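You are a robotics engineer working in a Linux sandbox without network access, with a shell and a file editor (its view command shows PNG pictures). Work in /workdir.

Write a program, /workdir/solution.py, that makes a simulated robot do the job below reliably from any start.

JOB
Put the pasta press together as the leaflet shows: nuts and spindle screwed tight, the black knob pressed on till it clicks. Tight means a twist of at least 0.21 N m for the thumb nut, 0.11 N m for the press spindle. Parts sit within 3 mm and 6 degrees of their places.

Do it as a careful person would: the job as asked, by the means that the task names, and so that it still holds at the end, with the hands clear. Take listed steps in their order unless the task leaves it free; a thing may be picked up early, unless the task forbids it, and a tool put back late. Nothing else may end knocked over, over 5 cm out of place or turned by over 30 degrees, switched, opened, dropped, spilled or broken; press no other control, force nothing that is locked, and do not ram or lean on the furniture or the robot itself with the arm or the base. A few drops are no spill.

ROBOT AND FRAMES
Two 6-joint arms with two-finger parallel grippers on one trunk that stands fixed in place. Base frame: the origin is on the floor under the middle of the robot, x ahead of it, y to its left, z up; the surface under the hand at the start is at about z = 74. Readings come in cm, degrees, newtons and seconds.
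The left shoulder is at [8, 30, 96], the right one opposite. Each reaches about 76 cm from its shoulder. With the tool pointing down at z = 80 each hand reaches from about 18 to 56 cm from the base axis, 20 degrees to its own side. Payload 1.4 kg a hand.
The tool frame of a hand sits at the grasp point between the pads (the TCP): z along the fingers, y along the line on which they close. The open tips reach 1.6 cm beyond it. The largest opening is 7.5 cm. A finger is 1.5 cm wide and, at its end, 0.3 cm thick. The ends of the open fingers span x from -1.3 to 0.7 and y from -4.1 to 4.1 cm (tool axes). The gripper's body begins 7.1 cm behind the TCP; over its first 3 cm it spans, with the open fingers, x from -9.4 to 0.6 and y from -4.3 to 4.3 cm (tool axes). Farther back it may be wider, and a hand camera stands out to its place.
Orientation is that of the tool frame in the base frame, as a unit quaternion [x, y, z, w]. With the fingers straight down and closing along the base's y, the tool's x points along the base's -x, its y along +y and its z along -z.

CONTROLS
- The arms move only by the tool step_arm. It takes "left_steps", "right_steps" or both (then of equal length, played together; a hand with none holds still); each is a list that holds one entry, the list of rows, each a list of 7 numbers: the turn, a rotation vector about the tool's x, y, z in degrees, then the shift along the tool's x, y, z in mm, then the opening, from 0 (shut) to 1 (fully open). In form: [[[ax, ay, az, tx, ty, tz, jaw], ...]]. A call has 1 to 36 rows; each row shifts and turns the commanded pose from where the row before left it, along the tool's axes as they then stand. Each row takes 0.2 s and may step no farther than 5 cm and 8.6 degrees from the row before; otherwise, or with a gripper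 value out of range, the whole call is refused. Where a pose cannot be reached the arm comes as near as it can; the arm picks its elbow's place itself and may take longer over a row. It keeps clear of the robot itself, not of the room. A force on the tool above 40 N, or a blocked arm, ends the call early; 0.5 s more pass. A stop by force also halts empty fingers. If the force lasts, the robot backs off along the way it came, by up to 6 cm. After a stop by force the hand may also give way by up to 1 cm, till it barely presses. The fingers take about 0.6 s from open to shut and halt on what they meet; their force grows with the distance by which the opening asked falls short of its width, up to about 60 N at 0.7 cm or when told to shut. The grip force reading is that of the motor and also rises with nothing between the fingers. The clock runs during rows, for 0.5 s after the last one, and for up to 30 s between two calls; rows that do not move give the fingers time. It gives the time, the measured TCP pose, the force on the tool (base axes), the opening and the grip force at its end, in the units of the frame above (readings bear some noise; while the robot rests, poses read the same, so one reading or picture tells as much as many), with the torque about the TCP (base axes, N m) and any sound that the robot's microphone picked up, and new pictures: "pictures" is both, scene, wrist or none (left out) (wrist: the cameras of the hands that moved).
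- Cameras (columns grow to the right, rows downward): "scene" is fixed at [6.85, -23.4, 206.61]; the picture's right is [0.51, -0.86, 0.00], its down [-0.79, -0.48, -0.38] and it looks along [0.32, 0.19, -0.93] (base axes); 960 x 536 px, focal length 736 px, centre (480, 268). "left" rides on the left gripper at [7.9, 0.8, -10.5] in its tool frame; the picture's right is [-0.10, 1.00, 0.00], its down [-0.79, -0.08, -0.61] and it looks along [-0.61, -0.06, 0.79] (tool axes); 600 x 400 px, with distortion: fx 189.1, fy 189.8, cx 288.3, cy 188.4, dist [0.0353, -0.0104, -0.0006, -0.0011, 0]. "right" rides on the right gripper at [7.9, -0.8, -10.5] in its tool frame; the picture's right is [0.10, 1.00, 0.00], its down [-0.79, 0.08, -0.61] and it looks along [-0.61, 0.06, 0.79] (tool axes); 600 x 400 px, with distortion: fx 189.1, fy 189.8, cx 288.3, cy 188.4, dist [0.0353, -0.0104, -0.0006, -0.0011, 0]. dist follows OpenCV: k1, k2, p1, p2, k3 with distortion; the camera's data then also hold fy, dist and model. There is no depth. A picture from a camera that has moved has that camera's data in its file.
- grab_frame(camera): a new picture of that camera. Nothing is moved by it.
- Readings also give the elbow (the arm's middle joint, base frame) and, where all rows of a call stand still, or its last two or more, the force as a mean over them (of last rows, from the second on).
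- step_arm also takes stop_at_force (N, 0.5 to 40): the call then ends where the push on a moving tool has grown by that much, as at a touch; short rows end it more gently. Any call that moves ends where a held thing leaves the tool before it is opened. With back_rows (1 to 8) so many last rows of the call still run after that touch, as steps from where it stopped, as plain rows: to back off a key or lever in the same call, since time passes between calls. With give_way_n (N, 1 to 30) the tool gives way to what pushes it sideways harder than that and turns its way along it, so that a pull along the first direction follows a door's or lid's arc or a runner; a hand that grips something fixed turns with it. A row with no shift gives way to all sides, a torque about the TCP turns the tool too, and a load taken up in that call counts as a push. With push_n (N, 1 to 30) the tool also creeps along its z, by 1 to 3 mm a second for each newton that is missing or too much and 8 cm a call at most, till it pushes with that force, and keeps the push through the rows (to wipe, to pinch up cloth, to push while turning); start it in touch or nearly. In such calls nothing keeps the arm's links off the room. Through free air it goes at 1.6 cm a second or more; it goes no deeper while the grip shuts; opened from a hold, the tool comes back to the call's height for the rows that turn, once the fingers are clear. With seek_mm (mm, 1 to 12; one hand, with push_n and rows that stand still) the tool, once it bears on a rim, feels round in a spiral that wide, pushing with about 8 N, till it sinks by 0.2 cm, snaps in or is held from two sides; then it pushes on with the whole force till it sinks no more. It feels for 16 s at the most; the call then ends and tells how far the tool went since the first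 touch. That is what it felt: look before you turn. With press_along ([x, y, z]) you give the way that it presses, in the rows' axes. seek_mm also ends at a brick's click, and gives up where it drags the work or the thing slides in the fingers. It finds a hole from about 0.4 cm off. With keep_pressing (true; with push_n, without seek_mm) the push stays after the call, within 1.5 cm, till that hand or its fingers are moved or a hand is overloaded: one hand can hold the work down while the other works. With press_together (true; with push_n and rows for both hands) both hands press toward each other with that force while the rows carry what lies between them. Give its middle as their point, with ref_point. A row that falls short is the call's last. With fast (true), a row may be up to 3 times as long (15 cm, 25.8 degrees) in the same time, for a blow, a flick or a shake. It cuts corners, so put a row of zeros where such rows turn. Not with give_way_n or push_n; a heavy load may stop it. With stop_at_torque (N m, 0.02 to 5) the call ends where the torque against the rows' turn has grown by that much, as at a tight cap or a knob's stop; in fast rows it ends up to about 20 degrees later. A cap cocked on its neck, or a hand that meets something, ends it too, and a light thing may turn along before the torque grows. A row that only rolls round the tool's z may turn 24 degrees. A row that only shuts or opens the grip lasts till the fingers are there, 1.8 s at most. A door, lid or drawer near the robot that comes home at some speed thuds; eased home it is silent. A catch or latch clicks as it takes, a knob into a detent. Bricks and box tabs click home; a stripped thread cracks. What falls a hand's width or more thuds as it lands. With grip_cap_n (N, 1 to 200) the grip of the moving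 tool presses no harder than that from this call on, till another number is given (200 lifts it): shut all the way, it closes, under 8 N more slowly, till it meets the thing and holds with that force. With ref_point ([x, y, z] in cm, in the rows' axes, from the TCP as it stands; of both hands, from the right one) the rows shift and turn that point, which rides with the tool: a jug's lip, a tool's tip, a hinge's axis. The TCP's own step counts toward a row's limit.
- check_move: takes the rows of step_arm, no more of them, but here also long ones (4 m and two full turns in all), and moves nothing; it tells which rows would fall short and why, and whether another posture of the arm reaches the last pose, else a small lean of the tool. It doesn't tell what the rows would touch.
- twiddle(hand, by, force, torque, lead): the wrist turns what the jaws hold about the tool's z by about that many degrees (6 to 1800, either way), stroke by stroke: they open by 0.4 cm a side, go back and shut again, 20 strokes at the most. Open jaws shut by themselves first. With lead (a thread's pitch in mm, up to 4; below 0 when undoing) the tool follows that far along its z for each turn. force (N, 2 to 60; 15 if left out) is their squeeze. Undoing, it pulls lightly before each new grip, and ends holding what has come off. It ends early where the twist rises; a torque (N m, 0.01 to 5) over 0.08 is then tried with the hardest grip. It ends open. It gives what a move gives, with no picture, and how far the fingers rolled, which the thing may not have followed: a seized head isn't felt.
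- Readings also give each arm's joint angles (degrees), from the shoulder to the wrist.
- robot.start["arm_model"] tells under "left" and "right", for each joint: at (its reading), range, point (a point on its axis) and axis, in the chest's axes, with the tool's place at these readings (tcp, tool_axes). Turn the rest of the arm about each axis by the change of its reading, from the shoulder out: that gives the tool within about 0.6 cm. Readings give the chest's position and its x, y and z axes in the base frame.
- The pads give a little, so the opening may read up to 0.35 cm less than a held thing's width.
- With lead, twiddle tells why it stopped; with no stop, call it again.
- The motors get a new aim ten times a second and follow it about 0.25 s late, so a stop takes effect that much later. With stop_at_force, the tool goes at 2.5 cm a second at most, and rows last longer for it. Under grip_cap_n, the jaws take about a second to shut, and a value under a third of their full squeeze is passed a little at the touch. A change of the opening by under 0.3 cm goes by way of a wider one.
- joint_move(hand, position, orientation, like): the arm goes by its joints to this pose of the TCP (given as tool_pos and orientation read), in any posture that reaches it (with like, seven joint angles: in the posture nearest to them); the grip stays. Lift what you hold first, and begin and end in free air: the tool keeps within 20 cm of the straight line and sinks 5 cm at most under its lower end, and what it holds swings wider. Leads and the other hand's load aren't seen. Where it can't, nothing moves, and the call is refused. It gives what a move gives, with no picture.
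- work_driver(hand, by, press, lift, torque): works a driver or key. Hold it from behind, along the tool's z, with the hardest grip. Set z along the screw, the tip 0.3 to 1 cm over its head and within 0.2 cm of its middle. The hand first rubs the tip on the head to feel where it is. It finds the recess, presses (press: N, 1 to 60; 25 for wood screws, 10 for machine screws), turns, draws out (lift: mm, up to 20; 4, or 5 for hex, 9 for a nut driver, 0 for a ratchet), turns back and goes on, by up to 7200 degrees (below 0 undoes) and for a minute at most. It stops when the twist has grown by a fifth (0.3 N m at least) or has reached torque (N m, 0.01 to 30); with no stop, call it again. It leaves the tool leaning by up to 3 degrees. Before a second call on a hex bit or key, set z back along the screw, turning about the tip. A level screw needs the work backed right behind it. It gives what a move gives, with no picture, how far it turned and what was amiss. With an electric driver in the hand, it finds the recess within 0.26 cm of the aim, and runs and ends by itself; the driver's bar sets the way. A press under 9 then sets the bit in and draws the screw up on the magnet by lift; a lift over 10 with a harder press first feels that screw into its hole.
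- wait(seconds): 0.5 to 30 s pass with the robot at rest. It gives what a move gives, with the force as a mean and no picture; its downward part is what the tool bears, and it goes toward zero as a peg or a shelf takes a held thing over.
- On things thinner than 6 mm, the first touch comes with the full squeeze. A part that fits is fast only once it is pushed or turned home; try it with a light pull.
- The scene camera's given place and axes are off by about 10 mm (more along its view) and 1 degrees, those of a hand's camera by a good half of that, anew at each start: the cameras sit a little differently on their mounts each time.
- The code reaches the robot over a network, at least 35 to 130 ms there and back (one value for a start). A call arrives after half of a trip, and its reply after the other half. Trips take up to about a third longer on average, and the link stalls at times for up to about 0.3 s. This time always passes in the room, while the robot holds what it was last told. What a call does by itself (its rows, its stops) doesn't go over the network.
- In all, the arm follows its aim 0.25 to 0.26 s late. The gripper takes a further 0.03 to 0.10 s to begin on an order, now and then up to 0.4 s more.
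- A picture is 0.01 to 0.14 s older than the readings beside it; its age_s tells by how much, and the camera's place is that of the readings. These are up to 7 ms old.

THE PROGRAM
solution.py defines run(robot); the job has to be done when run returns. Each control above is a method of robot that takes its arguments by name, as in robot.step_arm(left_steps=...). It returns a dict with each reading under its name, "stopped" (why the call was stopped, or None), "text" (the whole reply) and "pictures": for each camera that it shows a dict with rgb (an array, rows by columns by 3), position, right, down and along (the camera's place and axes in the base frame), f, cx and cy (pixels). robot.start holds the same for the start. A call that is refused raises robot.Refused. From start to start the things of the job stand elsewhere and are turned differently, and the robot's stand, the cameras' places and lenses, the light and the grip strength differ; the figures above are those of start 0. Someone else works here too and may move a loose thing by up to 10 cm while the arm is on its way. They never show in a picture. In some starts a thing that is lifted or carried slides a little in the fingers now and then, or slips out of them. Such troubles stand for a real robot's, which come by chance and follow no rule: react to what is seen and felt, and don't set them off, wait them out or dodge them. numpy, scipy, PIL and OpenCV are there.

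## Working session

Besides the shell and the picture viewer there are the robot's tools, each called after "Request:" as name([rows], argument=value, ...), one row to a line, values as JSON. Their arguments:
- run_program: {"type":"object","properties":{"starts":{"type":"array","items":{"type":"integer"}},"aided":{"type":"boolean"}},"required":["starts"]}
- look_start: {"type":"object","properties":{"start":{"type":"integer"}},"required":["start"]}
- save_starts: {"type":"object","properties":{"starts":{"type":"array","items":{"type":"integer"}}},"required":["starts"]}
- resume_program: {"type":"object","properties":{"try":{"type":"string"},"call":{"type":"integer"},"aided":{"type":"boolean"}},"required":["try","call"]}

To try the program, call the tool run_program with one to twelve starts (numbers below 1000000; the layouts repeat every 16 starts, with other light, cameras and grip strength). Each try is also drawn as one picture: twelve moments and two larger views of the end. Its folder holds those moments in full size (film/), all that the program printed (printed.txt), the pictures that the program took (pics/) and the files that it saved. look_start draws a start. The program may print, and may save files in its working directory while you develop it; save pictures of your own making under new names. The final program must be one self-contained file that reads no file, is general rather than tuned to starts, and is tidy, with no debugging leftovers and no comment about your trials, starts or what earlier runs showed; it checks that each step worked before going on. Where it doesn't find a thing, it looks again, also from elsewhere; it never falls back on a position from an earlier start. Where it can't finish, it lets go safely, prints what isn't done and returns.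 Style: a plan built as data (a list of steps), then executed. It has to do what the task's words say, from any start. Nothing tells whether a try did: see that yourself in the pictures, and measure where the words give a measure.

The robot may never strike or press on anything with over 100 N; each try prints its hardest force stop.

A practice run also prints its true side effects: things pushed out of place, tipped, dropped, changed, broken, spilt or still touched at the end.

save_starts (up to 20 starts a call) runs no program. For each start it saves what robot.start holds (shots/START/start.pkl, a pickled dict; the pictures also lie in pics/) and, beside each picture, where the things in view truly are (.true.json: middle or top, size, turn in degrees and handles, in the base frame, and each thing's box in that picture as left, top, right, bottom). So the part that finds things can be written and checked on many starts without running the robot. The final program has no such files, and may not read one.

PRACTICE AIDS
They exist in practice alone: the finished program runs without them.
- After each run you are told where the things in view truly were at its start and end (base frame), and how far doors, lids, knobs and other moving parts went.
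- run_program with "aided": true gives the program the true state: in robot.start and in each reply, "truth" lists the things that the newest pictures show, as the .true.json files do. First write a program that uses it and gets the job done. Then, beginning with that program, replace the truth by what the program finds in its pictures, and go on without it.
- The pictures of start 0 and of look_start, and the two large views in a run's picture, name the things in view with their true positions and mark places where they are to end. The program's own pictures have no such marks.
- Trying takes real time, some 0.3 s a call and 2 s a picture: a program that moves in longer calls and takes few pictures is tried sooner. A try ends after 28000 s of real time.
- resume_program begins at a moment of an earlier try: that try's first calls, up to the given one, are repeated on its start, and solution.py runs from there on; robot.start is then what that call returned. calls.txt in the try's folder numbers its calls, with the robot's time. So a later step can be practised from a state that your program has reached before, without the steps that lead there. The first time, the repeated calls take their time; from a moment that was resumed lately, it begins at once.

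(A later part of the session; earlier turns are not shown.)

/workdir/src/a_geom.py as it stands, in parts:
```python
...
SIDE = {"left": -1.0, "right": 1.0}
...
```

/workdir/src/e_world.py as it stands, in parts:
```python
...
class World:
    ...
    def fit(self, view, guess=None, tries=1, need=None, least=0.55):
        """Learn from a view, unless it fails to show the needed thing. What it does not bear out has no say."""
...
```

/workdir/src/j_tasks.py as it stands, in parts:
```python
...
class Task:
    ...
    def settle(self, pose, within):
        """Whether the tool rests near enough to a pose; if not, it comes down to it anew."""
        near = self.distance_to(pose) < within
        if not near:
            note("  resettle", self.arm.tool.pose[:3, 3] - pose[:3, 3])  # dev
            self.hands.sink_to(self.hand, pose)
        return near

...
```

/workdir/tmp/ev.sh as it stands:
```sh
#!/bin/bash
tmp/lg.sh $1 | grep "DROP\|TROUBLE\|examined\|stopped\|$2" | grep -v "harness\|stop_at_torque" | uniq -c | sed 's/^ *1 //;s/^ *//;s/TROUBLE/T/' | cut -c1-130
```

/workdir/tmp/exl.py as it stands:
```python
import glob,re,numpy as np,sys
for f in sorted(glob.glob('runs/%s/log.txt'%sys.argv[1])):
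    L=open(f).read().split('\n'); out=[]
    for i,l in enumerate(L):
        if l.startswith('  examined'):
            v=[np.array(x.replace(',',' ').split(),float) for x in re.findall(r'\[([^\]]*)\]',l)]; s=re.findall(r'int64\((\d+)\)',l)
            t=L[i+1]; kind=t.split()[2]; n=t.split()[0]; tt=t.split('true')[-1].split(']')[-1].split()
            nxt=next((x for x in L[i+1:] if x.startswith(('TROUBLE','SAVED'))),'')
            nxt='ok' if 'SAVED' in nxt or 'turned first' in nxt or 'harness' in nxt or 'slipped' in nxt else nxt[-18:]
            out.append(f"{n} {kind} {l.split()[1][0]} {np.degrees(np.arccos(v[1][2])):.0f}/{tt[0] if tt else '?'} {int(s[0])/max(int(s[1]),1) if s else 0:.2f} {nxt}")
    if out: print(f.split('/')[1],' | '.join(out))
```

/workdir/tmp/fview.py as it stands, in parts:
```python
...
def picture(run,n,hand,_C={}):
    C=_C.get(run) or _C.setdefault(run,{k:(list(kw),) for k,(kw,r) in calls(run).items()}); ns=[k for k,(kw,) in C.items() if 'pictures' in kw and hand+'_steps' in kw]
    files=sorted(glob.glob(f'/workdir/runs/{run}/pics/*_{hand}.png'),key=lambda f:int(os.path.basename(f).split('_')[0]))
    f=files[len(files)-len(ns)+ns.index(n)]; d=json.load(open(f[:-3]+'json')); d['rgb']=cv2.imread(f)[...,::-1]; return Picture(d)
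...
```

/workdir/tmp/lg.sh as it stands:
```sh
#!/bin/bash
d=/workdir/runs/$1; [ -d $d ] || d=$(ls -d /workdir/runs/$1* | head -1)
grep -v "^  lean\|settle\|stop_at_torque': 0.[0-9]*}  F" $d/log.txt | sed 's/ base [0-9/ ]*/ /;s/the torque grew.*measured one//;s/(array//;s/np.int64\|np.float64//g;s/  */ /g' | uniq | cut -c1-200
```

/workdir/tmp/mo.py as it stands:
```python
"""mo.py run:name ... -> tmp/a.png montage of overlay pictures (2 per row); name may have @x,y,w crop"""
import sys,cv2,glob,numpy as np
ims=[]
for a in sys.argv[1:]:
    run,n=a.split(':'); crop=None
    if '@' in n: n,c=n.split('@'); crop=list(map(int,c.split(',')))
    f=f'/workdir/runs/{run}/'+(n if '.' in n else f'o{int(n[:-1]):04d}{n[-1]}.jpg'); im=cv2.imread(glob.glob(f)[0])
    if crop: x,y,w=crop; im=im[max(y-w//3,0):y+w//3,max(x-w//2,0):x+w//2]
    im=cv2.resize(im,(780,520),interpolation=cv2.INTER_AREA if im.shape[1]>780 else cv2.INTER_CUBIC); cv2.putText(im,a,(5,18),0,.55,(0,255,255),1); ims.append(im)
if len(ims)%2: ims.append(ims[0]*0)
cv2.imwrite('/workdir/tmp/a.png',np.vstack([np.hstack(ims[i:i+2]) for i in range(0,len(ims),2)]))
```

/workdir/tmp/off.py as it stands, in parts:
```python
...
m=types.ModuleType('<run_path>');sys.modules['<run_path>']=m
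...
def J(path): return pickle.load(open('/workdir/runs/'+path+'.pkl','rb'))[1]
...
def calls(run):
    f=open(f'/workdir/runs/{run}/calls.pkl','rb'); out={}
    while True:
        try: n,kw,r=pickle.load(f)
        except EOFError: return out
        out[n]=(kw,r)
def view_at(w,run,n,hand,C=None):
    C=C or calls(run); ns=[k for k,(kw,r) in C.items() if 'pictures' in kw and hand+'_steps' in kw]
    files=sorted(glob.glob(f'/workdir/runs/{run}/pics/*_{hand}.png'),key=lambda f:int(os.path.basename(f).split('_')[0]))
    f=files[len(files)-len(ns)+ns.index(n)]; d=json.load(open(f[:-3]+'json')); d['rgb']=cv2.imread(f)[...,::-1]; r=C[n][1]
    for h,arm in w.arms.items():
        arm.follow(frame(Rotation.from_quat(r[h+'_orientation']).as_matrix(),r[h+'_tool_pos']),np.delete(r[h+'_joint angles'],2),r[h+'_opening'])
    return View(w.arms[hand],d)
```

```bash
cd /workdir; python tmp/exl.py '042*' | cut -c1-900; for s in 8 9 10 11 12 13 14 15 2 3; do echo "--- $s"; tmp/ev.sh 042_start$s "topple" | grep -v "examined\|turned first" | cut -c1-100; done
```

```text
042_start10 #408 yoke T 180/180 1.00 ok | #433 yoke F 87/0 0.00 ok | #446 yoke T 0/0 0.99 ok | #577 spindle T 90/90 0.67  seen where it was | #595 spindle T 90/90 0.67 own to the spindle | #620 spindle T 90/90 0.69 own to the spindle | #645 spindle T 90/90 0.65 own to the spindle | #670 spindle T 90/90 0.62 own to the spindle
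042_start11 #43 die T 180/180 0.82 ok | #68 die T 90/95 0.89 ok | #169 piston T 114/116 0.88 down to the piston | #244 piston T 0/0 0.95 ok | #632 knob T 90/88 0.94 ok
042_start12 #39 die T 0/0 0.79 ok | #166 yoke T 8/0 0.93  seen where it was | #182 yoke T 0/0 0.91 ok | #306 spindle T 90/90 0.82 ok | #501 wheel T 180/180 0.97 ok | #523 wheel F 0/0 0.15 ok | #536 wheel T 0/0 0.97 ok
042_start13 #49 die F 90/180 0.00 s nowhere in sight | #64 die T 180/180 0.98 ok | #91 die T 90/95 0.67 ok | #229 yoke T 90/90 0.96 ok | #254 yoke T 90/90 0.99 ok | #320 nut T 90/90 0.81 ok | #417 spindle F 0/7 0.33 s nowhere in sight | #430 spindle F 0/6 0.21 s nowhere in sight | #463 spindle F 0/3 0.17 s nowhere in sight | #476 spindle F 0/3 0.18 s nowhere in sight | #489 spindle F 0/3 0.30 s nowhere in sight
042_start14 #41 die T 0/0 0.69 ok | #182 yoke T 0/0 0.98 ok | #303 spindle T 0/0 0.51 ok | #585 knob T 90/135 0.57 ok | #613 knob T 90/135 0.82 ok | #638 knob T 90/135 0.84 rs missed the knob | #663 knob T 90/135 0.78 e was out of reach
042_start2 #39 die F 90/0 0.00 s nowhere in sight | #54 die T 0/0 0.82 ok | #230 yoke T 180/180 1.00 ok | #256 yoke T 90/90 0.89 ok | #323 nut T 0/0 0.94 ok | #416 spindle T 90/90 0.70 ok | #441 spindle T 90/90 0.62 ok | #642 wheel T 0/0 0.92 ok | #729 knob T 180/180 1.00 ok | #755 knob T 90/90 1.00 ok
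042_start3 #43 die T 180/180 0.98 ok | #66 die T 90/95 0.87 ok | #205 yoke T 180/180 0.99 ok | #232 yoke T 90/90 0.99 ok | #362 spindle F 0/90 0.31 s nowhere in sight | #375 spindle T 85/90 0.58 missed the spindle | #401 spindle T 88/90 0.52  seen where it was | #417 spindle F 90/90 0.41 s nowhere in sight | #430 spindle F 0/90 0.15 s nowhere in sight
042_start8 #255 yoke T 180/180 1.00 ok | #281 yoke T 90/90 0.95 ok
042_start9 #75 barrel F 90/25 0.42 s nowhere in sight | #88 barrel F 90/25 0.31 s nowhere in sight | #121 barrel T 94/25 0.57 to take the barrel | #134 barrel F 90/25 0.30 s nowhere in sight | #147 barrel F 90/25 0.27 s nowhere in sight
--- 8
T the piston is not seen where it was
DROP piston [-1.04 1.82 17.25]
4 T the piston is nowhere in sight
DROP yoke [-3.73 -8.27 21.31]
#340 {} stopped in row 10 (left hand): the arm was blocked; the commanded pose is now the measured o
T the yoke does not go in
3 T the yoke sticks on its way down
--- 9
DROP barrel [ 2.23 7.25 11.54]
T the barrel is nowhere in sight
T the barrel is nowhere in sight
T no hand has room to take the barrel
T the barrel is nowhere in sight
T the barrel is nowhere in sight
--- 10
DROP die [0.57 2.24 9.4 ]
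5 T the die is nowhere in sight
T the nut is not seen where it was
DROP piston [ 0.07 5.88 18.62]
4 T the piston is nowhere in sight
DROP yoke [-2.46 -8.69 22.02]
DROP spindle [ -0.36 -15.89 18.7 ]
T the spindle is not seen where it was
T the fingers do not get down to the spindle
T the fingers do not get down to the spindle
T the fingers do not get down to the spindle
T the fingers do not get down to the spindle
--- 11
DROP die [-2.61 3.36 9.35]
DROP piston [-1.62 4.06 18.08]
T the fingers do not get down to the piston
T the piston is nowhere in sight
#220 {} heard: thud|stopped in row 3 (left hand): the held thing left the tool; the commanded pose i
T the left hand has no clear way
DROP left nut [ 0.34 6.49 21.03]
5 T the left hand has no place to look from
DROP knob [ 0.48 1.76 25.98]
--- 12
#24 {} stopped in row 9 (left hand): the held thing left the tool; the commanded pose is now the mea
T the die slipped out of the fingers
DROP yoke [-2.57 -4.84 22.63]
T the yoke is not seen where it was
DROP spindle [-0.64 -8.65 18.88]
DROP wheel [ 2.47 -7.64 26.68]
DROP knob [-0.81 3.11 25.19]
5 T the knob is nowhere in sight
--- 13
DROP die [-1.72 7.26 8.05]
T the die is nowhere in sight
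DROP yoke [-1.64 -4.2 22.61]
DROP left nut [ 1.44 6.77 20.27]
DROP spindle [-0.9 -2.6 18.82]
T the spindle is nowhere in sight
T the spindle is nowhere in sight
T the spindle is nowhere in sight
T the spindle is nowhere in sight
T the spindle is nowhere in sight
--- 14
DROP die [-7.49 4.15 10.8 ]
DROP yoke [-3.16 -7.99 22.37]
DROP spindle [ -2.27 -15.43 19.34]
DROP wheel [ 5.16 -3.95 25.38]
T the right hand has no place to look from
DROP knob [ 0.19 6.4 25.99]
T the fingers missed the knob
T the fingers missed the knob
2 T the right hand was stopped on its way: a pose was out of reach
--- 15
DROP die [ 0.21 1.1 10.69]
2 T the die is not seen where it was
6 T the barrel sticks on its way down
--- 2
DROP die [-8.12 4.98 11.07]
T the die is nowhere in sight
DROP piston [ 0.65 8.3 18.3 ]
T the right hand has no place to look from
T the piston is not seen where it was
T the right hand has no place to look from
T no hand has room to take the piston
T the right hand has no place to look from
DROP yoke [-0.91 -1.13 21.32]
DROP left nut [ 3.86 8.54 21.09]
DROP spindle [ 0.03 -14.73 18.61]
DROP wheel [ 4.51 -5.21 25.83]
DROP knob [-3.3 6.88 25.07]
--- 3
DROP die [-2.96 7.25 8.62]
DROP yoke [-1.2 -6.95 19.6 ]
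DROP spindle [-0.23 -5.11 20.1 ]
T the spindle is nowhere in sight
T the fingers missed the spindle
T the spindle is not seen where it was
T the spindle is nowhere in sight
T the spindle is nowhere in sight
```

```bash
cd /workdir && tmp/lg.sh 042_start10 | sed -n '/DROP spindle/,$p' | cut -c1-170 | grep -v "0/0 0/0" | head -50; python tmp/mo.py 042_start10:595r 042_start10:601r 042_start10:603r 042_start10:605r
```

```text
DROP spindle [ -0.36 -15.89 18.7 ]
 #563 {} heard: thud F [0.1, 0.7, -1.0] M [-0.05, 0.0, -0.05] op 3.53
TROUBLE dropped by the harness
 find spindle True [ -0.29 -15.78 1.4 ] [-0.96 -0.28 -0. ] (0.49, [0.46, 0.36], ((60), (79)))
 #577 look spindle [ -0.29 -15.77 1.4 ] [-55.1 -15.8] 0/0 true [ -5.6 -17.3 -0.5] 90 -74.0
 merits [(0.7, 90)]
 examined True [ -0.38 -15.87 1.4 ] [-0.96 -0.27 0. ] ((75), (112))
 #577 look spindle [ -0.38 -15.87 1.4 ] [-55.2 -15.3] 75/112 true [ -5.6 -17.3 -0.5] 90 -74.0
 grip 6.68 left 75 -164.55 -8.19 True [ 0.22 0.5 -0.84] [-0.97 0. -0.26]
 #581 look spindle [ -0.48 -15.61 1.4 ] [-54.7 -17.1] 50/116 true [ -5.6 -17.3 -0.5] 90 -74.0
TROUBLE the spindle is not seen where it was
 find spindle True [-11.13 -18.67 1.4 ] [0.98 0.17 0. ] (0.49, [0.42, 0.4], ((43), (71)))
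 #595 look spindle [-11.15 -18.63 1.4 ] [56.5 9.6] 0/0 true [ -5.6 -17.3 -0.5] 90 -74.0
 merits [(0.69, 90)]
 examined True [ -0.3 -15.87 1.4 ] [-0.96 -0.26 0. ] ((72), (107))
 #595 look spindle [ -0.3 -15.87 1.4 ] [-55.3 -15.2] 72/107 true [ -5.6 -17.3 -0.5] 90 -74.0
 grip 9.13 left 75 -164.66 -8.22 True [ 0.22 0.5 -0.84] [-0.97 0. -0.26]
 #599 look spindle [ -0.29 -15.81 1.4 ] [-55.2 -15.4] 85/117 true [ -5.6 -17.3 -0.5] 90 -74.0
 #601 look spindle [ -0.26 -15.84 1.4 ] [-55.2 -15.2] 111/133 true [ -5.6 -17.3 -0.5] 90 -74.0
 #603 look spindle [ -0.25 -15.81 1.4 ] [-55.2 -15.3] 130/158 true [ -5.6 -17.3 -0.5] 90 -74.0
 #605 look spindle [ -0.24 -15.82 1.4 ] [-55.2 -15.3] 136/162 true [ -5.6 -17.3 -0.5] 90 -74.0
 pick error [-0.33 0.17 0.03 1.27 3.5 -3.68]
TROUBLE the fingers do not get down to the spindle
 find spindle True [-11.06 -18.66 1.4 ] [0.98 0.22 0. ] (0.49, [0.4, 0.38], ((37), (63)))
 #620 look spindle [-11.04 -18.64 1.4 ] [56. 12.3] 0/0 true [ -5.6 -17.3 -0.5] 90 -74.0
 merits [(0.77, 90)]
 examined True [ -0.28 -15.81 1.4 ] [-0.96 -0.28 0. ] ((77), (112))
 #620 look spindle [ -0.28 -15.81 1.4 ] [-55.1 -15.8] 77/112 true [ -5.6 -17.3 -0.5] 90 -74.0
 grip 12.25 left 75 -164.0 -8.24 True [ 0.22 0.5 -0.84] [-0.97 0. -0.26]
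 #624 look spindle [ -0.26 -15.79 1.4 ] [-55.1 -15.6] 79/116 true [ -5.6 -17.3 -0.5] 90 -74.0
 #626 look spindle [ -0.26 -15.81 1.4 ] [-55.2 -15.5] 109/132 true [ -5.6 -17.3 -0.5] 90 -74.0
 #628 look spindle [ -0.25 -15.81 1.4 ] [-55.2 -15.3] 120/156 true [ -5.6 -17.3 -0.5] 90 -74.0
 #630 look spindle [ -0.25 -15.82 1.4 ] [-55.2 -15.3] 130/160 true [ -5.6 -17.3 -0.5] 90 -74.0
 pick error [-0.34 0.16 -0.09 0.9 3.24 -3.99]
TROUBLE the fingers do not get down to the spindle
 find spindle True [-12.4 -19.24 1.4 ] [0.96 0.27 0. ] (0.47, [0.43, 0.43], ((50), (74)))
 #645 look spindle [-12.4 -19.22 1.4 ] [55.3 15.1] 0/0 true [ -5.6 -17.3 -0.5] 90 -74.0
 merits [(0.68, 90)]
 examined True [ -0.19 -15.67 1.4 ] [-0.96 -0.29 0. ] ((71), (110))
 #645 look spindle [ -0.19 -15.67 1.4 ] [-54.9 -16.5] 71/110 true [ -5.6 -17.3 -0.5] 90 -74.0
 grip 17.02 left 70 -163.24 -18.26 True [ 0.3 0.5 -0.81] [-0.94 0. -0.34]
 #649 look spindle [ -0.33 -15.41 1.4 ] [-54.3 -18.2] 57/119 true [ -5.6 -17.3 -0.5] 90 -74.0
 #651 look spindle [ -0.41 -15.34 1.4 ] [-54.1 -18.8] 69/133 true [ -5.6 -17.3 -0.5] 90 -74.0
 #653 look spindle [ -0.45 -15.28 1.4 ] [-54. -19.1] 77/158 true [ -5.6 -17.3 -0.5] 90 -74.0
 #655 look spindle [ -0.46 -15.25 1.4 ] [-53.9 -19.3] 81/164 true [ -5.6 -17.3 -0.5] 90 -74.0
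 pick error [-0.58 1.02 -0.28 2.54 5.19 -4.05]
TROUBLE the fingers do not get down to the spindle
 find spindle True [-10.57 -19.54 1.4 ] [0.93 0.37 0. ] (0.44, [0.41, 0.41], ((12), (18)))
 #670 look spindle [-10.58 -19.5 1.4 ] [53.4 20.8] 0/0 true [ -5.5 -17.3 -0.5] 90 -74.0
 merits [(0.61, 90)]Traceback (most recent call last):
  File "/workdir/tmp/mo.py", line 7, in <module>
    f=f'/workdir/runs/{run}/'+(n if '.' in n else f'o{int(n[:-1]):04d}{n[-1]}.jpg'); im=cv2.imread(glob.glob(f)[0])
                                                                                                   ~~~~~~~~~~~~^^^
IndexError: list index out of range
```

```bash
cd /workdir; ls runs/042_start10 | grep -E "o0(59|60)"; python tmp/mo.py 042_start10:595r 042_start10:599l 042_start10:603l 042_start10:605l; grep -n "settle" runs/042_start10/log.txt | tail -42 | head -16 | cut -c1-140; python - <<'EOF'
exec(open('/workdir/tmp/off.py').read())
C=calls('042_start10')
for n in range(599,607): r=C[n][1]; print(n,r['left_tool_pos'],r['left_contact_force'],r['left_joint angles'],r['left_opening'])
EOF
```

```text
o0592l.jpg
o0592r.jpg
o0595r.jpg
o0599l.jpg
o0601l.jpg
o0603l.jpg
o0605l.jpg
687:  resettle [-0.1  -0.01  0.52]
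688:    settle miss 0.15 [-0.47 -0.94  4.93] [-0.3   0.31 -0.04]
690:  resettle [-0.   -0.06  0.55]
691:    settle miss 0.15 [ 0.18 -0.74  5.08] [-0.34  0.16 -0.1 ]
693:    settle expect 0.5 0.52
695:    settle miss 1.0 [ 7.36  0.74 -0.14] [-1.07  0.9   0.27]
696:    settle miss 1.0 [-1.54 -0.03 -5.29] [-0.15  0.58  0.22]
697:    settle miss 1.0 [-1.89 -0.49 -1.82] [ 0.    0.13 -0.06]
699:    settle miss 1.0 [-1.14 -1.18 -3.68] [0.24 0.41 0.08]
700:    settle miss 1.0 [-0.87  0.29 -1.48] [-0.01  0.27 -0.  ]
702:    settle miss 1.0 [ 1.28 -0.07 -1.24] [ 0.22 -0.22 -0.06]
703:    settle miss 1.0 [0.44 0.59 1.19] [-0.12 -0.36 -0.33]
706:    settle miss 1.0 [ 1.    0.28 -0.03] [ 0.05 -0.52 -0.38]
707:    settle miss 1.0 [ 0.63 -0.72 -0.13] [-0.1  -0.26  0.06]
713:    settle miss 1.0 [0.99 0.7  0.89] [-0.13 -0.34  0.15]
714:    settle miss 1.0 [-1.44 -0.56 -0.11] [-0.32 -0.1  -0.05]
599 [43.8, -21.75, 81.13] [-0.8, 1.9, 1.8] [59.5, 68.0, 0.0, 47.3, 34.7, 96.9, -103.4] 4.75
600 [43.49, -21.9, 79.41] [0.7, -3.0, 0.3] [59.9, 68.7, 0.0, 50.4, 30.1, 97.4, -102.9] 4.75
601 [43.46, -21.87, 79.32] [1.0, -0.7, 0.0] [59.9, 68.7, 0.0, 50.5, 30.1, 97.4, -102.9] 4.75
602 [43.43, -21.73, 76.65] [-2.1, 2.0, 0.5] [59.9, 71.2, 0.0, 51.8, 26.3, 97.7, -102.9] 4.75
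603 [43.43, -21.73, 76.65] [-0.7, 1.7, 1.1] [59.9, 71.2, 0.0, 51.8, 26.3, 97.7, -102.9] 4.75
604 [43.46, -21.88, 76.61] [-1.4, 0.8, 1.9] [60.0, 71.6, 0.0, 51.2, 26.4, 97.9, -103.0] 4.75
605 [43.46, -21.88, 76.61] [-0.8, 2.0, 2.5] [60.0, 71.6, 0.0, 51.2, 26.4, 97.9, -103.0] 4.75
606 [43.59, -21.88, 76.59] [-3.6, 2.8, 4.2] [59.9, 71.8, 0.0, 50.8, 26.6, 97.8, -102.7] 4.75
```

View /workdir/tmp/a.png

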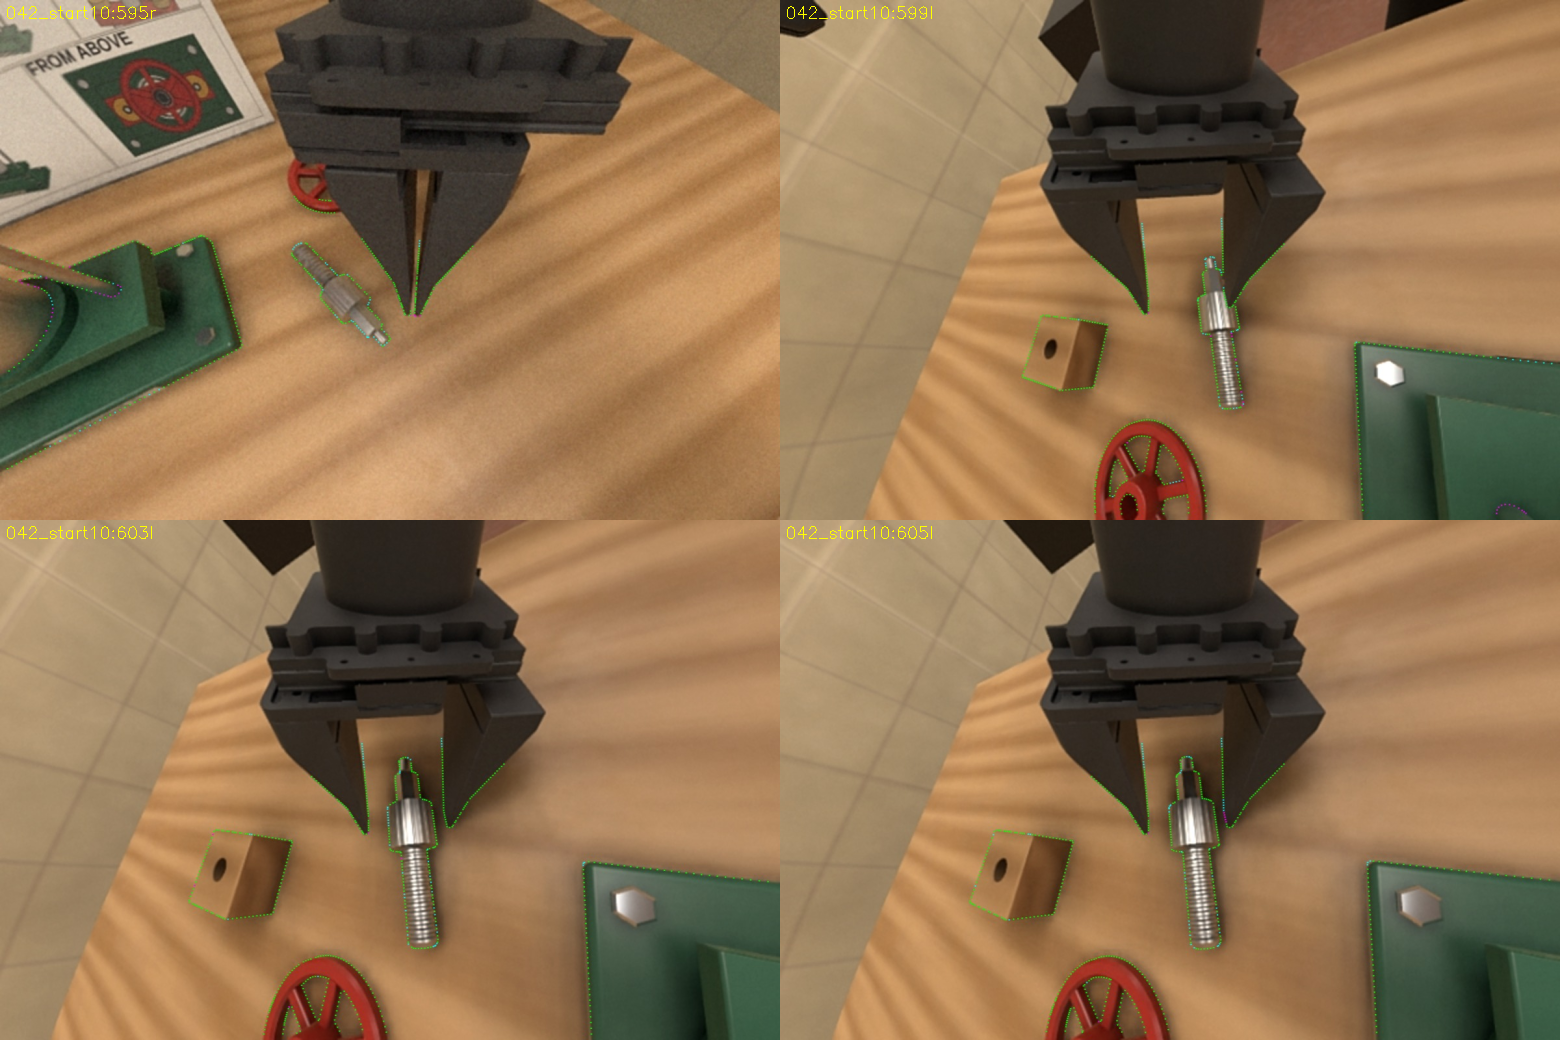

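```bash
cd /workdir && f() { tmp/lg.sh 042_start$1 | sed -n "/$2/,\$p" | sed 's/merits \(\[[^)]*)[^)]*)[^)]*)\).*/merits \1/' | cut -c1-$4 | awk '/0\/0 0\/0/{if(z++%3)next} {print}' | head -$3; echo; }; f 11 "DROP left nut" 12 150; f 11 "DROP piston" 34 170; f 14 "DROP wheel" 14 150;  f 14 "DROP knob" 26 150; f 15 "DROP die" 30 150; f 10 "DROP die" 9 150
```

```text
DROP left nut [ 0.34 6.49 21.03]
 #331 {} heard: thud F [0.3, -0.3, -0.5] M [0.03, 0.01, -0.02] op 3.64
TROUBLE dropped by the harness
 #333 look nut [ 0. 5.2 16.73] [0. 0.] 1/67 1/26 true [ 5.5 23.6 0. ] 180 83.0
 among [0.02 0. 0.01 0.01]
 seen False [ 0. 5.2 16.73] [0. 0.]
TROUBLE the left hand has no place to look from
 #334 look nut [ 0. 5.2 16.73] [0. 0.] 1/67 1/26 true [ 5.5 23.6 0. ] 180 83.0
 among [0.02 0. 0.02 0.02]
 seen False [ 0. 5.2 17.93] [0. 0.]
TROUBLE the left hand has no place to look from
 #335 look nut [ 0. 5.2 16.73] [0. 0.] 2/69 2/26 true [ 5.5 23.6 0. ] 180 83.0

DROP piston [-1.62 4.06 18.08]
 #155 {} heard: thud F [1.3, -1.9, 0.6] M [0.04, 0.02, -0.04] op 2.86
TROUBLE dropped by the harness
 #160 look piston [-1.66 4.08 18. ] [-0.2 0. ] 0/0 0/0 true [-15.5 19.1 -1.4] 116 6.0
 find piston True [-13.71 18.62 2.7 ] [-0.89 0.21 -0.41] (0.52, [], ((15), (15)))
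 #169 look piston [-13.74 18.65 2.7 ] [-50.7 13.1] 0/0 true [-15.5 19.1 -1.4] 116 6.0
 merits [(0.88, 114), (0.87, 114), (0.87, 114)
 examined True [-13.81 18.75 2.7 ] [-0.87 0.27 -0.41] ((73), (83))
 #169 look piston [-13.81 18.75 2.7 ] [-50.1 15.2] 73/83 true [-15.5 19.1 -1.4] 116 6.0
 grip 10.76 left -115 -16.9 88.39 False [ 0.02 -0. -1. ] [ 0.42 0. -0.91]
 #172 look piston [-13.79 18.69 2.7 ] [-50.3 14.5] 77/80 true [-15.5 19.1 -1.4] 116 6.0
 #174 look piston [-13.8 18.69 2.7 ] [-50.3 14.5] 75/82 true [-15.5 19.1 -1.4] 116 6.0
 #176 look piston [-13.8 18.7 2.7] [-50.4 14.3] 51/86 true [-15.5 19. -1.4] 115 5.0
 #178 look piston [-13.79 18.64 2.7 ] [-50.4 14. ] 50/87 true [-15.2 18.8 -1.4] 115 5.0
 pick error [ 0.72 0.01 -0.07 -0.12 -0.84 -6.1 ]
TROUBLE the fingers do not get down to the piston
 #184 look piston [-13.77 18.63 2.7 ] [-50.4 14. ] 0/0 0/0 true [-16.6 24.9 16.8] 117 9.0
 find piston False [-13.77 18.63 2.7 ] [-0.88 0.24 -0.41] (0.52, [], ((15), (15)))
 #195 look piston [-13.77 18.63 2.7 ] [-50.4 14. ] 0/0 0/0 true [ 7.2 25.7 19. ] 142 -19.0
 #204 look piston [-13.77 18.63 2.7 ] [-50.4 14. ] 0/0 0/0 true [-13.6 38.8 16.2] 117 30.0
 find piston False [-13.77 18.63 2.7 ] [-0.88 0.24 -0.41] (0.52, [], ((15), (15)))
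TROUBLE the piston is nowhere in sight
 #215 look piston [-13.77 18.63 2.7 ] [-50.4 14. ] 0/0 0/0 true [-17. 23.5 18.4] 115 6.0
 #220 {} heard: thud|stopped in row 3 (left hand): the held thing left the tool; the commanded pose is now the measured one F [-0.8, 1.0, -1.0] M [0.0, -0.01, 0.03] op 0.
 find piston False [-13.77 18.63 2.7 ] [-0.88 0.24 -0.41] (0.52, [], ((15), (15)))
 #226 look piston [-13.77 18.63 2.7 ] [-50.4 14. ] 0/0 0/0 true [ 3.4 29.9 0. ] 0 176.0
 #235 look piston [-13.77 18.63 2.7 ] [-50.4 14. ] 0/0 0/0 true [ 3.4 29.9 0. ] 0 176.0
 find piston True [ 3.43 29.87 0. ] [-0. 0. 1.] (0.58, [0.38], ((27), (27)))
 #244 look piston [ 3.42 29.93 -0. ] [-0. 0.] 0/0 true [ 3.4 29.9 0. ] 0 176.0
 merits [(0.95, 0), (0.43, 114), (0.42, 114)
 examined True [ 3.36 30. 0. ] [0. 0. 1.] ((77), (81))
 #244 look piston [ 3.36 30. 0. ] [0. 0.] 77/81 true [ 3.4 29.9 0. ] 0 176.0
 grip 3.94 left 40 -5.0 0.0 True [-0.64 0. -0.77] [-0.64 0. -0.77]
 #248 look piston [ 3.46 30.01 0. ] [-0. 0.] 103/106 true [ 3.4 29.9 0. ] 0 176.0

DROP wheel [ 5.16 -3.95 25.38]
 #482 {} heard: thud F [2.4, 0.4, 0.3] M [-0.01, 0.01, 0.0] op 3.26
TROUBLE dropped by the harness
 #487 look wheel [ 5.25 -3.96 25.7 ] [-0.8 -0.1] 32 0/0 0/0 true [22.2 -6.1 0. ] 0 -22.0
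 find wheel True [22.21 -6.05 0. ] [ 0. -0. 1.] (0.45, [], ((29), (35)))
TROUBLE the right hand has no place to look from
 grip 4.04 right 50 20.05 64.55 True [-0.77 0. -0.64] [-0.77 0. -0.64]
 #497 look wheel [22.27 -6.08 -0. ] [ 0. -0.] 8 204/249 true [22.2 -6.1 0. ] 0 -22.0
 #499 look wheel [22.26 -6.06 -0. ] [ 0. -0.] 8 128/181 true [22.2 -6.1 0. ] 0 -22.0
 #501 look wheel [22.27 -6.05 -0. ] [ 0. -0.] 8 108/143 true [22.2 -6.1 0. ] 0 -22.0
 #503 look wheel [22.28 -6.06 -0. ] [ 0. -0.] 8 108/137 true [22.2 -6.1 0. ] 0 -22.0
 pick error [ 0.2 0.04 0.03 1.22 0.25 -0.08]
 #507 look wheel [22.47 -6.13 2.56] [-0.2 0.2] 8 78/127 true [22.2 -6. 2.3] 0 -22.0
 #512 look wheel [ 0.21 -0.13 24.26] [ 0.1 -0.2] 55 92/134 71/79 true [ 0.2 -0.2 24.2] 0 25.0

DROP knob [ 0.19 6.4 25.99]
 #569 {} heard: thud F [-0.5, 1.0, -0.7] M [-0.01, -0.01, -0.02] op 2.88
TROUBLE dropped by the harness
 #574 look knob [ 0.16 6.4 26.03] [-0.1 0.1] 0/0 0/0 true [16. 38.6 -0.6] 135 7.0
 find knob True [15.79 38.16 1.09] [0.69 0.72 0. ] (0.41, [], ((13), (17)))
 #583 look knob [15.75 38.18 1.09] [40.7 40.3] 0/0 true [16. 38.6 -0.6] 135 7.0
 merits [(0.63, 90), (0.59, 90), (0.58, 90)
 #585 look knob [17.3 38.86 1.09] [-51.7 24.7] 0/0 true [16. 38.6 -0.6] 135 7.0
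 merits [(1.15, 90), (1.0, 90), (0.99, 90)
 examined True [15.71 38.43 1.09] [0.71 0.71 0. ] ((39), (69))
 #585 look knob [15.71 38.43 1.09] [40.5 40.5] 39/69 true [16. 38.6 -0.6] 135 7.0
 grip 11.73 left 135 44.98 -90.37 False [-0.71 0. -0.71] [-0.71 0. -0.71]
 #588 look knob [15.71 38.43 1.09] [40.5 40.5] 26/56 true [16. 38.6 -0.6] 135 7.0
 #590 look knob [15.77 38.59 1.09] [41.7 39.3] 26/49 true [16. 38.6 -0.6] 135 7.0
 #592 look knob [15.71 38.65 1.09] [42.3 38.7] 32/53 true [16. 38.6 -0.6] 135 7.0
 #594 look knob [15.74 38.57 1.09] [42.6 38.3] 29/49 true [16. 38.6 -0.6] 135 7.0
 pick error [ 0.31 -0.36 -0.36 -2.81 -1.15 -1.3 ]
 #598 look knob [15.55 38.58 3.48] [43.3 37.5] 37/43 true [15.8 38.6 1.6] 134 7.0
 #600 look knob [-13.24 30.88 4.97] [ -2.3 -57.2] 32/39 true [-13.1 30.3 3.1] 135 -126.0
 #602 look knob [-13.15 30.83 1.81] [ -0.9 -57.3] 33/41 true [-13. 30.3 0. ] 134 -124.0
 #610 look knob [-13.03 30.8 1.23] [ 0.4 -57.3] 0/0 true [-12.9 30.3 -0.6] 135 -122.0
 merits [(0.87, 90), (0.77, 90), (0.76, 90)
 #613 look knob [-12.35 30.89 1.09] [-52.6 -22.8] 0/0 true [-12.9 30.3 -0.6] 135 -122.0
 merits [(1.63, 90), (1.53, 90), (1.42, 90)
 examined True [-12.86 30.95 1.09] [-0.21 -0.98 0. ] ((40), (49))
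 #613 look knob [-12.86 30.95 1.09] [-12.1 -56. ] 40/49 true [-12.9 30.3 -0.6] 135 -122.0

DROP die [ 0.21 1.1 10.69]
TROUBLE dropped by the harness
 #28 look die [ 0.04 -0.1 4.9 ] [0.2 0.2] 7/53 10/19 true [-0.1 -0.3 3.9] 154 115.0
 among [0.15 0.3 0.36 0.13 0.01]
 seen False [-0.03 -0.15 5.96] [-1.16 1.65]
 #31 look die [-0.15 -0.34 4.97] [-1.6 -0.6] 0/0 31/59 true [-0.1 -0.3 3.9] 154 115.0
 among [0.53 0.44 0.55 0.52 0. ]
 seen True [-0.26 -0.15 5.73] [-1.87 -8.39]
 #35 look die [-0.26 -0.16 5.73] [-1.9 -8.4] 9/70 true [-0.1 -0.3 3.9] 154 115.0
TROUBLE the die is not seen where it was
 #36 look die [ 0.03 -0.1 4.89] [ 0.2 -0. ] 2/41 11/15 true [-0.1 -0.3 3.9] 154 115.0
 among [0.18 0.41 0.45 0.14 0.36]
 seen False [-0.07 -0.11 5.7 ] [-1.67 2.23]
 #40 look die [-0.13 -0.34 4.95] [-2.1 0. ] 0/0 34/58 true [-0.1 -0.3 3.9] 154 115.0
 among [0.56 0.47 0.57 0.54 0.57]
 seen True [-0.27 -0.17 5.5 ] [-2.2 -8.12]
 #44 look die [-0.27 -0.17 5.49] [-2.2 -8.1] 10/58 true [-0.1 -0.3 3.9] 154 115.0
TROUBLE the die is not seen where it was
 #45 look die [ 0.04 -0.08 4.92] [-0. -0.1] 3/47 8/9 true [-0.1 -0.3 3.9] 154 115.0
 among [0.31 0.32 0.43 0.16 0.26]
 seen False [-0.02 -0.13 6.02] [-1.44 0.84]
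 #49 look die [-0.11 -0.32 4.94] [-1.7 0.2] 0/0 33/58 true [-0.1 -0.3 3.9] 154 115.0
 among [0.58 0.54 0.54 0.53 0.55]
 seen True [-0.14 -0.35 4.98] [-2.09 0.69]
SAVED s2 call 49 t 178.2
== 2 stand the barrel over the die
 grip 3.23 left 55 0.0 0.0 True [-0.82 -0. -0.57] [-0.82 0. -0.57]
 #53 look barrel [-4.63 34.65 -0. ] [-0. 0.] 157/205 true [-4.5 34.5 0. ] 0 -79.0
 #55 look barrel [-4.64 34.67 0. ] [-0. -0.] 150/169 true [-4.5 34.5 0. ] 0 -79.0
 #57 look barrel [-4.64 34.7 0. ] [-0. 0.] 169/177 true [-4.5 34.5 0. ] 0 -79.0

DROP die [0.57 2.24 9.4 ]
TROUBLE dropped by the harness
 #32 look die [0.56 1.76 9.58] [-9.5 2.6] 0/0 0/0 true [-0.1 0.2 4.4] 23 -94.0
 find die False [0.56 1.76 9.58] [-0.17 0.04 0.99] (0.7, [], ((35), (42)))
 #43 look die [0.56 1.76 9.58] [-9.5 2.6] 0/0 0/0 true [-0.1 0.2 4.4] 23 -94.0
 #52 look die [0.56 1.76 9.58] [-9.5 2.6] 0/0 0/0 true [-0.1 0.2 4.4] 23 -94.0
 find die False [0.56 1.76 9.58] [-0.17 0.04 0.99] (0.7, [], ((35), (42)))
TROUBLE the die is nowhere in sight
 #63 look die [0.56 1.76 9.58] [-9.5 2.6] 0/0 0/0 true [-0.1 0.2 4.4] 23 -94.0
```

```bash
cd /workdir; f() { tmp/lg.sh 042_start$1 | sed -n "/$2/,\$p" | sed 's/merits \(\[[^)]*)[^)]*)[^)]*)\).*/merits \1/' | cut -c1-$4 | awk '/0\/0 0\/0/{if(z++%3)next} {print}' | head -$3; echo; }; f 10 "DROP piston" 8 150; f 3 "DROP spindle" 44 130 | grep -v "0/0"; f 9 "DROP barrel" 24 130 | grep -v "0/0"; f 13 "DROP die" 12 150; ls runs/042_start3 | grep -E "o0(362|375|401)"; ls runs/042_start9 | grep o0075;  ls runs/042_start13 | grep -E "o004[4-9]"
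```

```text
DROP piston [ 0.07 5.88 18.62]
TROUBLE dropped by the harness
 #261 look piston [ 0.16 5.86 18.76] [-0.3 0.3] 0/0 0/0 true [-20. 26.3 15. ] 40 -84.0
 find piston False [ 0.16 5.86 18.76] [-0.01 0. 1. ] (0.78, [], ((44), (47)))
 #272 look piston [ 0.16 5.86 18.76] [-0.3 0.3] 0/0 0/0 true [ 3.2 29.8 16.6] 17 -98.0
 #281 look piston [ 0.16 5.86 18.76] [-0.3 0.3] 0/0 0/0 true [-17.7 38. 15.9] 40 -62.0
 find piston False [ 0.16 5.86 18.76] [-0.01 0. 1. ] (0.78, [], ((44), (47)))
TROUBLE the piston is nowhere in sight

DROP spindle [-0.23 -5.11 20.1 ]
 #348 {} heard: thud F [1.4, 0.2, 0.6] M [0.0, 0.05, 0.01] op 3.52
TROUBLE dropped by the harness
 find spindle True [21.38 21.01 1.4 ] [-0.05 -1. 0. ] (0.36, [0.34, 0.33], ((26), (44)))
 merits [(0.23, 0)]
 examined False [21.16 13.46 0.8 ] [-0. -0. 1.] ((33), (106))
 #362 look spindle [21.16 13.46 0.8 ] [-0. -0.] 33/106 true [15.3 -5.7 -0.1] 90 -85.0
TROUBLE the spindle is nowhere in sight
 find spindle True [ 10.82 -13.29 1.4 ] [0.04 1. 0. ] (0.35, [0.34, 0.33], ((41), (55)))
 merits [(0.49, 90)]
 examined True [17.37 -4.83 0.89] [-0.94 -0.33 0.09] ((69), (118))
 #375 look spindle [17.37 -4.83 0.89] [-54. -18.6] 69/118 true [15.3 -5.7 -0.1] 90 -85.0
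 grip 13.52 right -55 18.63 -90.19 False [-0.5 0.09 -0.86] [-0.57 -0.09 -0.82]
 #378 look spindle [17.35 -4.8 0.8 ] [-54. -18.7] 54/110 true [15.3 -5.7 -0.1] 90 -85.0
 #380 look spindle [17.36 -4.87 0.77] [-54.1 -18.4] 65/112 true [15.3 -5.7 -0.1] 90 -85.0
 #382 look spindle [17.37 -4.87 0.75] [-54.2 -18.2] 40/78 true [15.3 -5.7 -0.1] 90 -85.0
 #384 look spindle [17.38 -4.88 0.74] [-54.3 -17.9] 41/78 true [15.3 -5.7 -0.1] 90 -85.0
 pick error [ 0.42 -0.13 0.23 -0.21 0.45 -0.84]
 opening 1.32
TROUBLE the fingers missed the spindle
 find spindle True [-4.76 34.98 1.4 ] [-0.02 -1. 0. ] (0.34, [0.34, 0.34], ((32), (55)))
 merits [(0.55, 90)]
 examined True [-4.76 23.72 1.26] [0.04 1. 0.03] ((54), (104))
 #401 look spindle [-4.76 23.72 1.26] [ 2.4 57.2] 54/104 true [15.3 -5.5 0. ] 90 106.0
 grip 3.41 left 55 87.63 -48.37 True [ 0.55 0. -0.84] [-0.82 0. -0.57]
 #404 look spindle [-4.76 23.72 1.26] [ 2.4 57.2] 38/112 true [15.3 -5.5 0. ] 90 106.0
TROUBLE the spindle is not seen where it was
 find spindle True [11.44 1.31 1.4 ] [-0.07 -1. 0. ] (0.35, [0.35, 0.34], ((29), (48)))
 merits [(0.44, 90)]
 examined False [17.45 -5.6 1.4 ] [-1. 0.04 0. ] ((41), (100))
 #417 look spindle [17.45 -5.6 1.4 ] [-57.3 2.1] 41/100 true [15.3 -5.5 0. ] 90 106.0
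TROUBLE the spindle is nowhere in sight
 find spindle True [-6. 10.76 1.4 ] [0.06 1. 0. ] (0.36, [0.35, 0.34], ((51), (88)))
 merits [(0.39, 0)]

DROP barrel [ 2.23 7.25 11.54]
TROUBLE dropped by the harness
 find barrel True [20.29 27.78 2.79] [-0.05 -1. -0. ] (0.35, [], ((43), (64)))
 merits [(0.39, 90)]
 examined False [21.81 17.35 2.79] [-0.17 0.99 0. ] ((49), (116))
 #75 look barrel [21.81 17.35 2.79] [-9.5 56.5] 49/116 true [ 3.9 10.3 -0.5] 25 -73.0
TROUBLE the barrel is nowhere in sight
 find barrel True [20.41 27.73 2.79] [-0.06 -1. 0. ] (0.34, [0.34, 0.34], ((40), (49)))
 merits [(0.42, 90)]
 examined False [20.24 25.63 2.79] [ 0.21 -0.98 0. ] ((44), (141))
 #88 look barrel [20.24 25.63 2.79] [ 11.9 -56. ] 44/141 true [ 3.9 10.3 -0.5] 25 -73.0
TROUBLE the barrel is nowhere in sight
 find barrel False [20.24 25.63 2.79] [ 0.21 -0.98 0. ] (0.34, [0.34, 0.34], ((40), (49)))
 find barrel True [ 14.13 -18.26 2.79] [ 0.02 -1. -0. ] (0.41, [0.36, 0.34], ((39), (68)))
 merits [(0.46, 90)]
 examined True [ 14.6 -18.19 3.15] [-0.02 -1. -0.07] ((63), (110))

DROP die [-1.72 7.26 8.05]
TROUBLE dropped by the harness
 #40 look die [-0.97 6.68 8.98] [-11.3 -1.4] 0/0 0/0 true [-0.7 13.5 0. ] 180 13.0
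 find die True [-0.65 13.57 1.97] [ 0. -0. -1.] (0.83, [0.4], ((46), (46)))
 #49 look die [-0.64 13.57 1.97] [0. 0.] 0/0 true [ 4.7 17.1 0. ] 180 13.0
 merits [(0.0, 90), (0.0, 90), (0.0, 90)
 examined False [-2.61 12.59 2.3 ] [1. 0. 0.] ((0), (93))
 #49 look die [-2.61 12.59 2.3 ] [57.3 0. ] 0/93 true [ 4.7 17.1 0. ] 180 13.0
TROUBLE the die is nowhere in sight
 #53 look die [-2.61 12.59 2.3 ] [57.3 0. ] 0/0 0/0 true [ 4.7 17.1 0. ] 180 13.0
 find die True [ 4.81 17.18 0. ] [ 0. -0. 1.] (0.84, [0.48], ((41), (41)))
 #62 look die [ 4.81 17.18 -0. ] [ 0. -0.] 0/0 true [ 4.7 17.1 0. ] 180 13.0

o0362l.jpg
o0375r.jpg
o0401l.jpg
o0075l.jpg
o0046l.jpg
o0046r.jpg
o0049l.jpg
```

```bash
cd /workdir && cat > tmp/sb.py <<'EOF'
"""collect search views of fallen steel parts -> tmp/sb_*.pkl"""
exec(open('/workdir/tmp/off.py').read())
import re
m.note=lambda *a:None
EV=[]
for d in sorted(glob.glob('/workdir/runs/03[269]_*')+glob.glob('/workdir/runs/042_*')):
    run=os.path.basename(d); full=open(d+'/log.txt').read(); seen=[]
    for mt in re.finditer(r'((?:  #\d+ look (spindle|barrel) .* 0/0 0/0 .*\n(?:    settle.*\n|  #\d+ \{.*\n)*)+)  find (?:spindle|barrel)',full):
        ns=[int(x) for x in re.findall(r'#(\d+) look',mt[1])]; tr=re.findall(r'true \[([^\]]*)\] (\S+) (\S+)',mt[1])
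        if len(ns)!=3 or not tr: continue
        p=np.array(tr[-1][0].split(),float)
        if p[2]>3 or sum(np.linalg.norm(p-q)<1 for q in seen)>=(2 if run=='042_start3' else 1): continue
        seen.append(p); EV.append((run,mt[2],ns,p,float(tr[-1][1]),float(tr[-1][2])))
for run,kind,ns,p,tilt,yaw in EV[int(sys.argv[1])::2]:
    C=calls(run); full=open(f'/workdir/runs/{run}/log.txt').read()
    saves=[s for s,k in re.findall(r'SAVED (s\d+) call (\d+)',full) if int(k)<ns[0]]
    w=J(run+'/'+saves[-1]).world
    for t in w.things.values(): t.disturbed=False; t.missed_at=[]
    t=w.things[kind]; t.known=False; t.disturbed=True; V=[]
    for n in ns:
        for h in SIDE: v=view_at(w,run,n,h,C); w.fit(v); v.picture.score=v.picture.score.astype(np.float16); V.append(v)
    pickle.dump((w,V,kind,p,tilt,yaw),open(f'/tmp/sb_{run}_{ns[0]}.pkl','wb')); print(run,kind,ns,p,tilt,yaw,flush=True)
EOF
export OMP_NUM_THREADS=1; df -h /tmp | tail -1; (python tmp/sb.py 0 > tmp/r1.txt 2>&1 & python tmp/sb.py 1 > tmp/r2.txt 2>&1; wait); sort tmp/r1.txt tmp/r2.txt | cut -c1-120
```

```text
/dev/vda        252G   13G   69G  16% /
032_start1 barrel [69, 72, 75] [-15.5  27.8  -0.2] 90.0 14.0
032_start1 spindle [777, 780, 783] [-17.3  -9.2  -0.1] 90.0 82.0
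032_start1 spindle [793, 796, 799] [-20.7  -4.6  -0.4] 90.0 88.0
032_start12 barrel [78, 81, 84] [-17.1  31.8  -0.4] 90.0 15.0
032_start12 spindle [1089, 1092, 1095] [-12.9 -20.3  -0.5] 90.0 -117.0
032_start2 barrel [69, 72, 75] [-16.2  26.8  -0.8] 90.0 -43.0
032_start5 barrel [69, 72, 75] [-14.9  30.1  -0.3] 90.0 147.0
032_start5 spindle [629, 632, 635] [-13.2 -18.7  -0.1] 90.0 67.0
036_start4 barrel [66, 69, 72] [-3.4 35.3  0. ] 0.0 -130.0
039_start11 barrel [76, 79, 82] [ 22.2 -16.6  -0.4] 90.0 105.0
039_start12 spindle [190, 193, 196] [-30.1 -45.   -0.3] 91.0 -109.0
039_start17 barrel [102, 105, 108] [-13.6  26.9  -1.1] 90.0 -104.0
039_start17 barrel [75, 78, 81] [-10.2  32.7   0. ] 0.0 -122.0
039_start2 spindle [203, 206, 209] [  0.9 -24.8  -0.2] 90.0 79.0
039_start20 spindle [170, 173, 176] [  9.2 -25.1  -0.5] 90.0 105.0
039_start6 spindle [258, 261, 264] [  6.9 -11.1   0. ] 90.0 95.0
039_start6 spindle [370, 373, 376] [-20.    2.3  -0.6] 90.0 -34.0
039_start8 barrel [65, 68, 71] [ 6.9 13.6 -0.4] 90.0 -119.0
042_start10 spindle [568, 571, 574] [ -5.6 -17.3  -0.5] 90.0 -74.0
042_start12 spindle [297, 300, 303] [ -8.2 -12.7  -0.1] 90.0 -86.0
042_start14 spindle [294, 297, 300] [ -2.3 -15.5   0. ] 0.0 -46.0
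042_start2 spindle [407, 410, 413] [  6.4 -11.1  -0.1] 90.0 -63.0
042_start3 spindle [353, 356, 359] [15.3 -5.7 -0.1] 90.0 -85.0
042_start3 spindle [366, 369, 372] [15.3 -5.7 -0.1] 90.0 -85.0
042_start9 barrel [66, 69, 72] [ 3.9 10.3 -0.5] 25.0 -73.0
```

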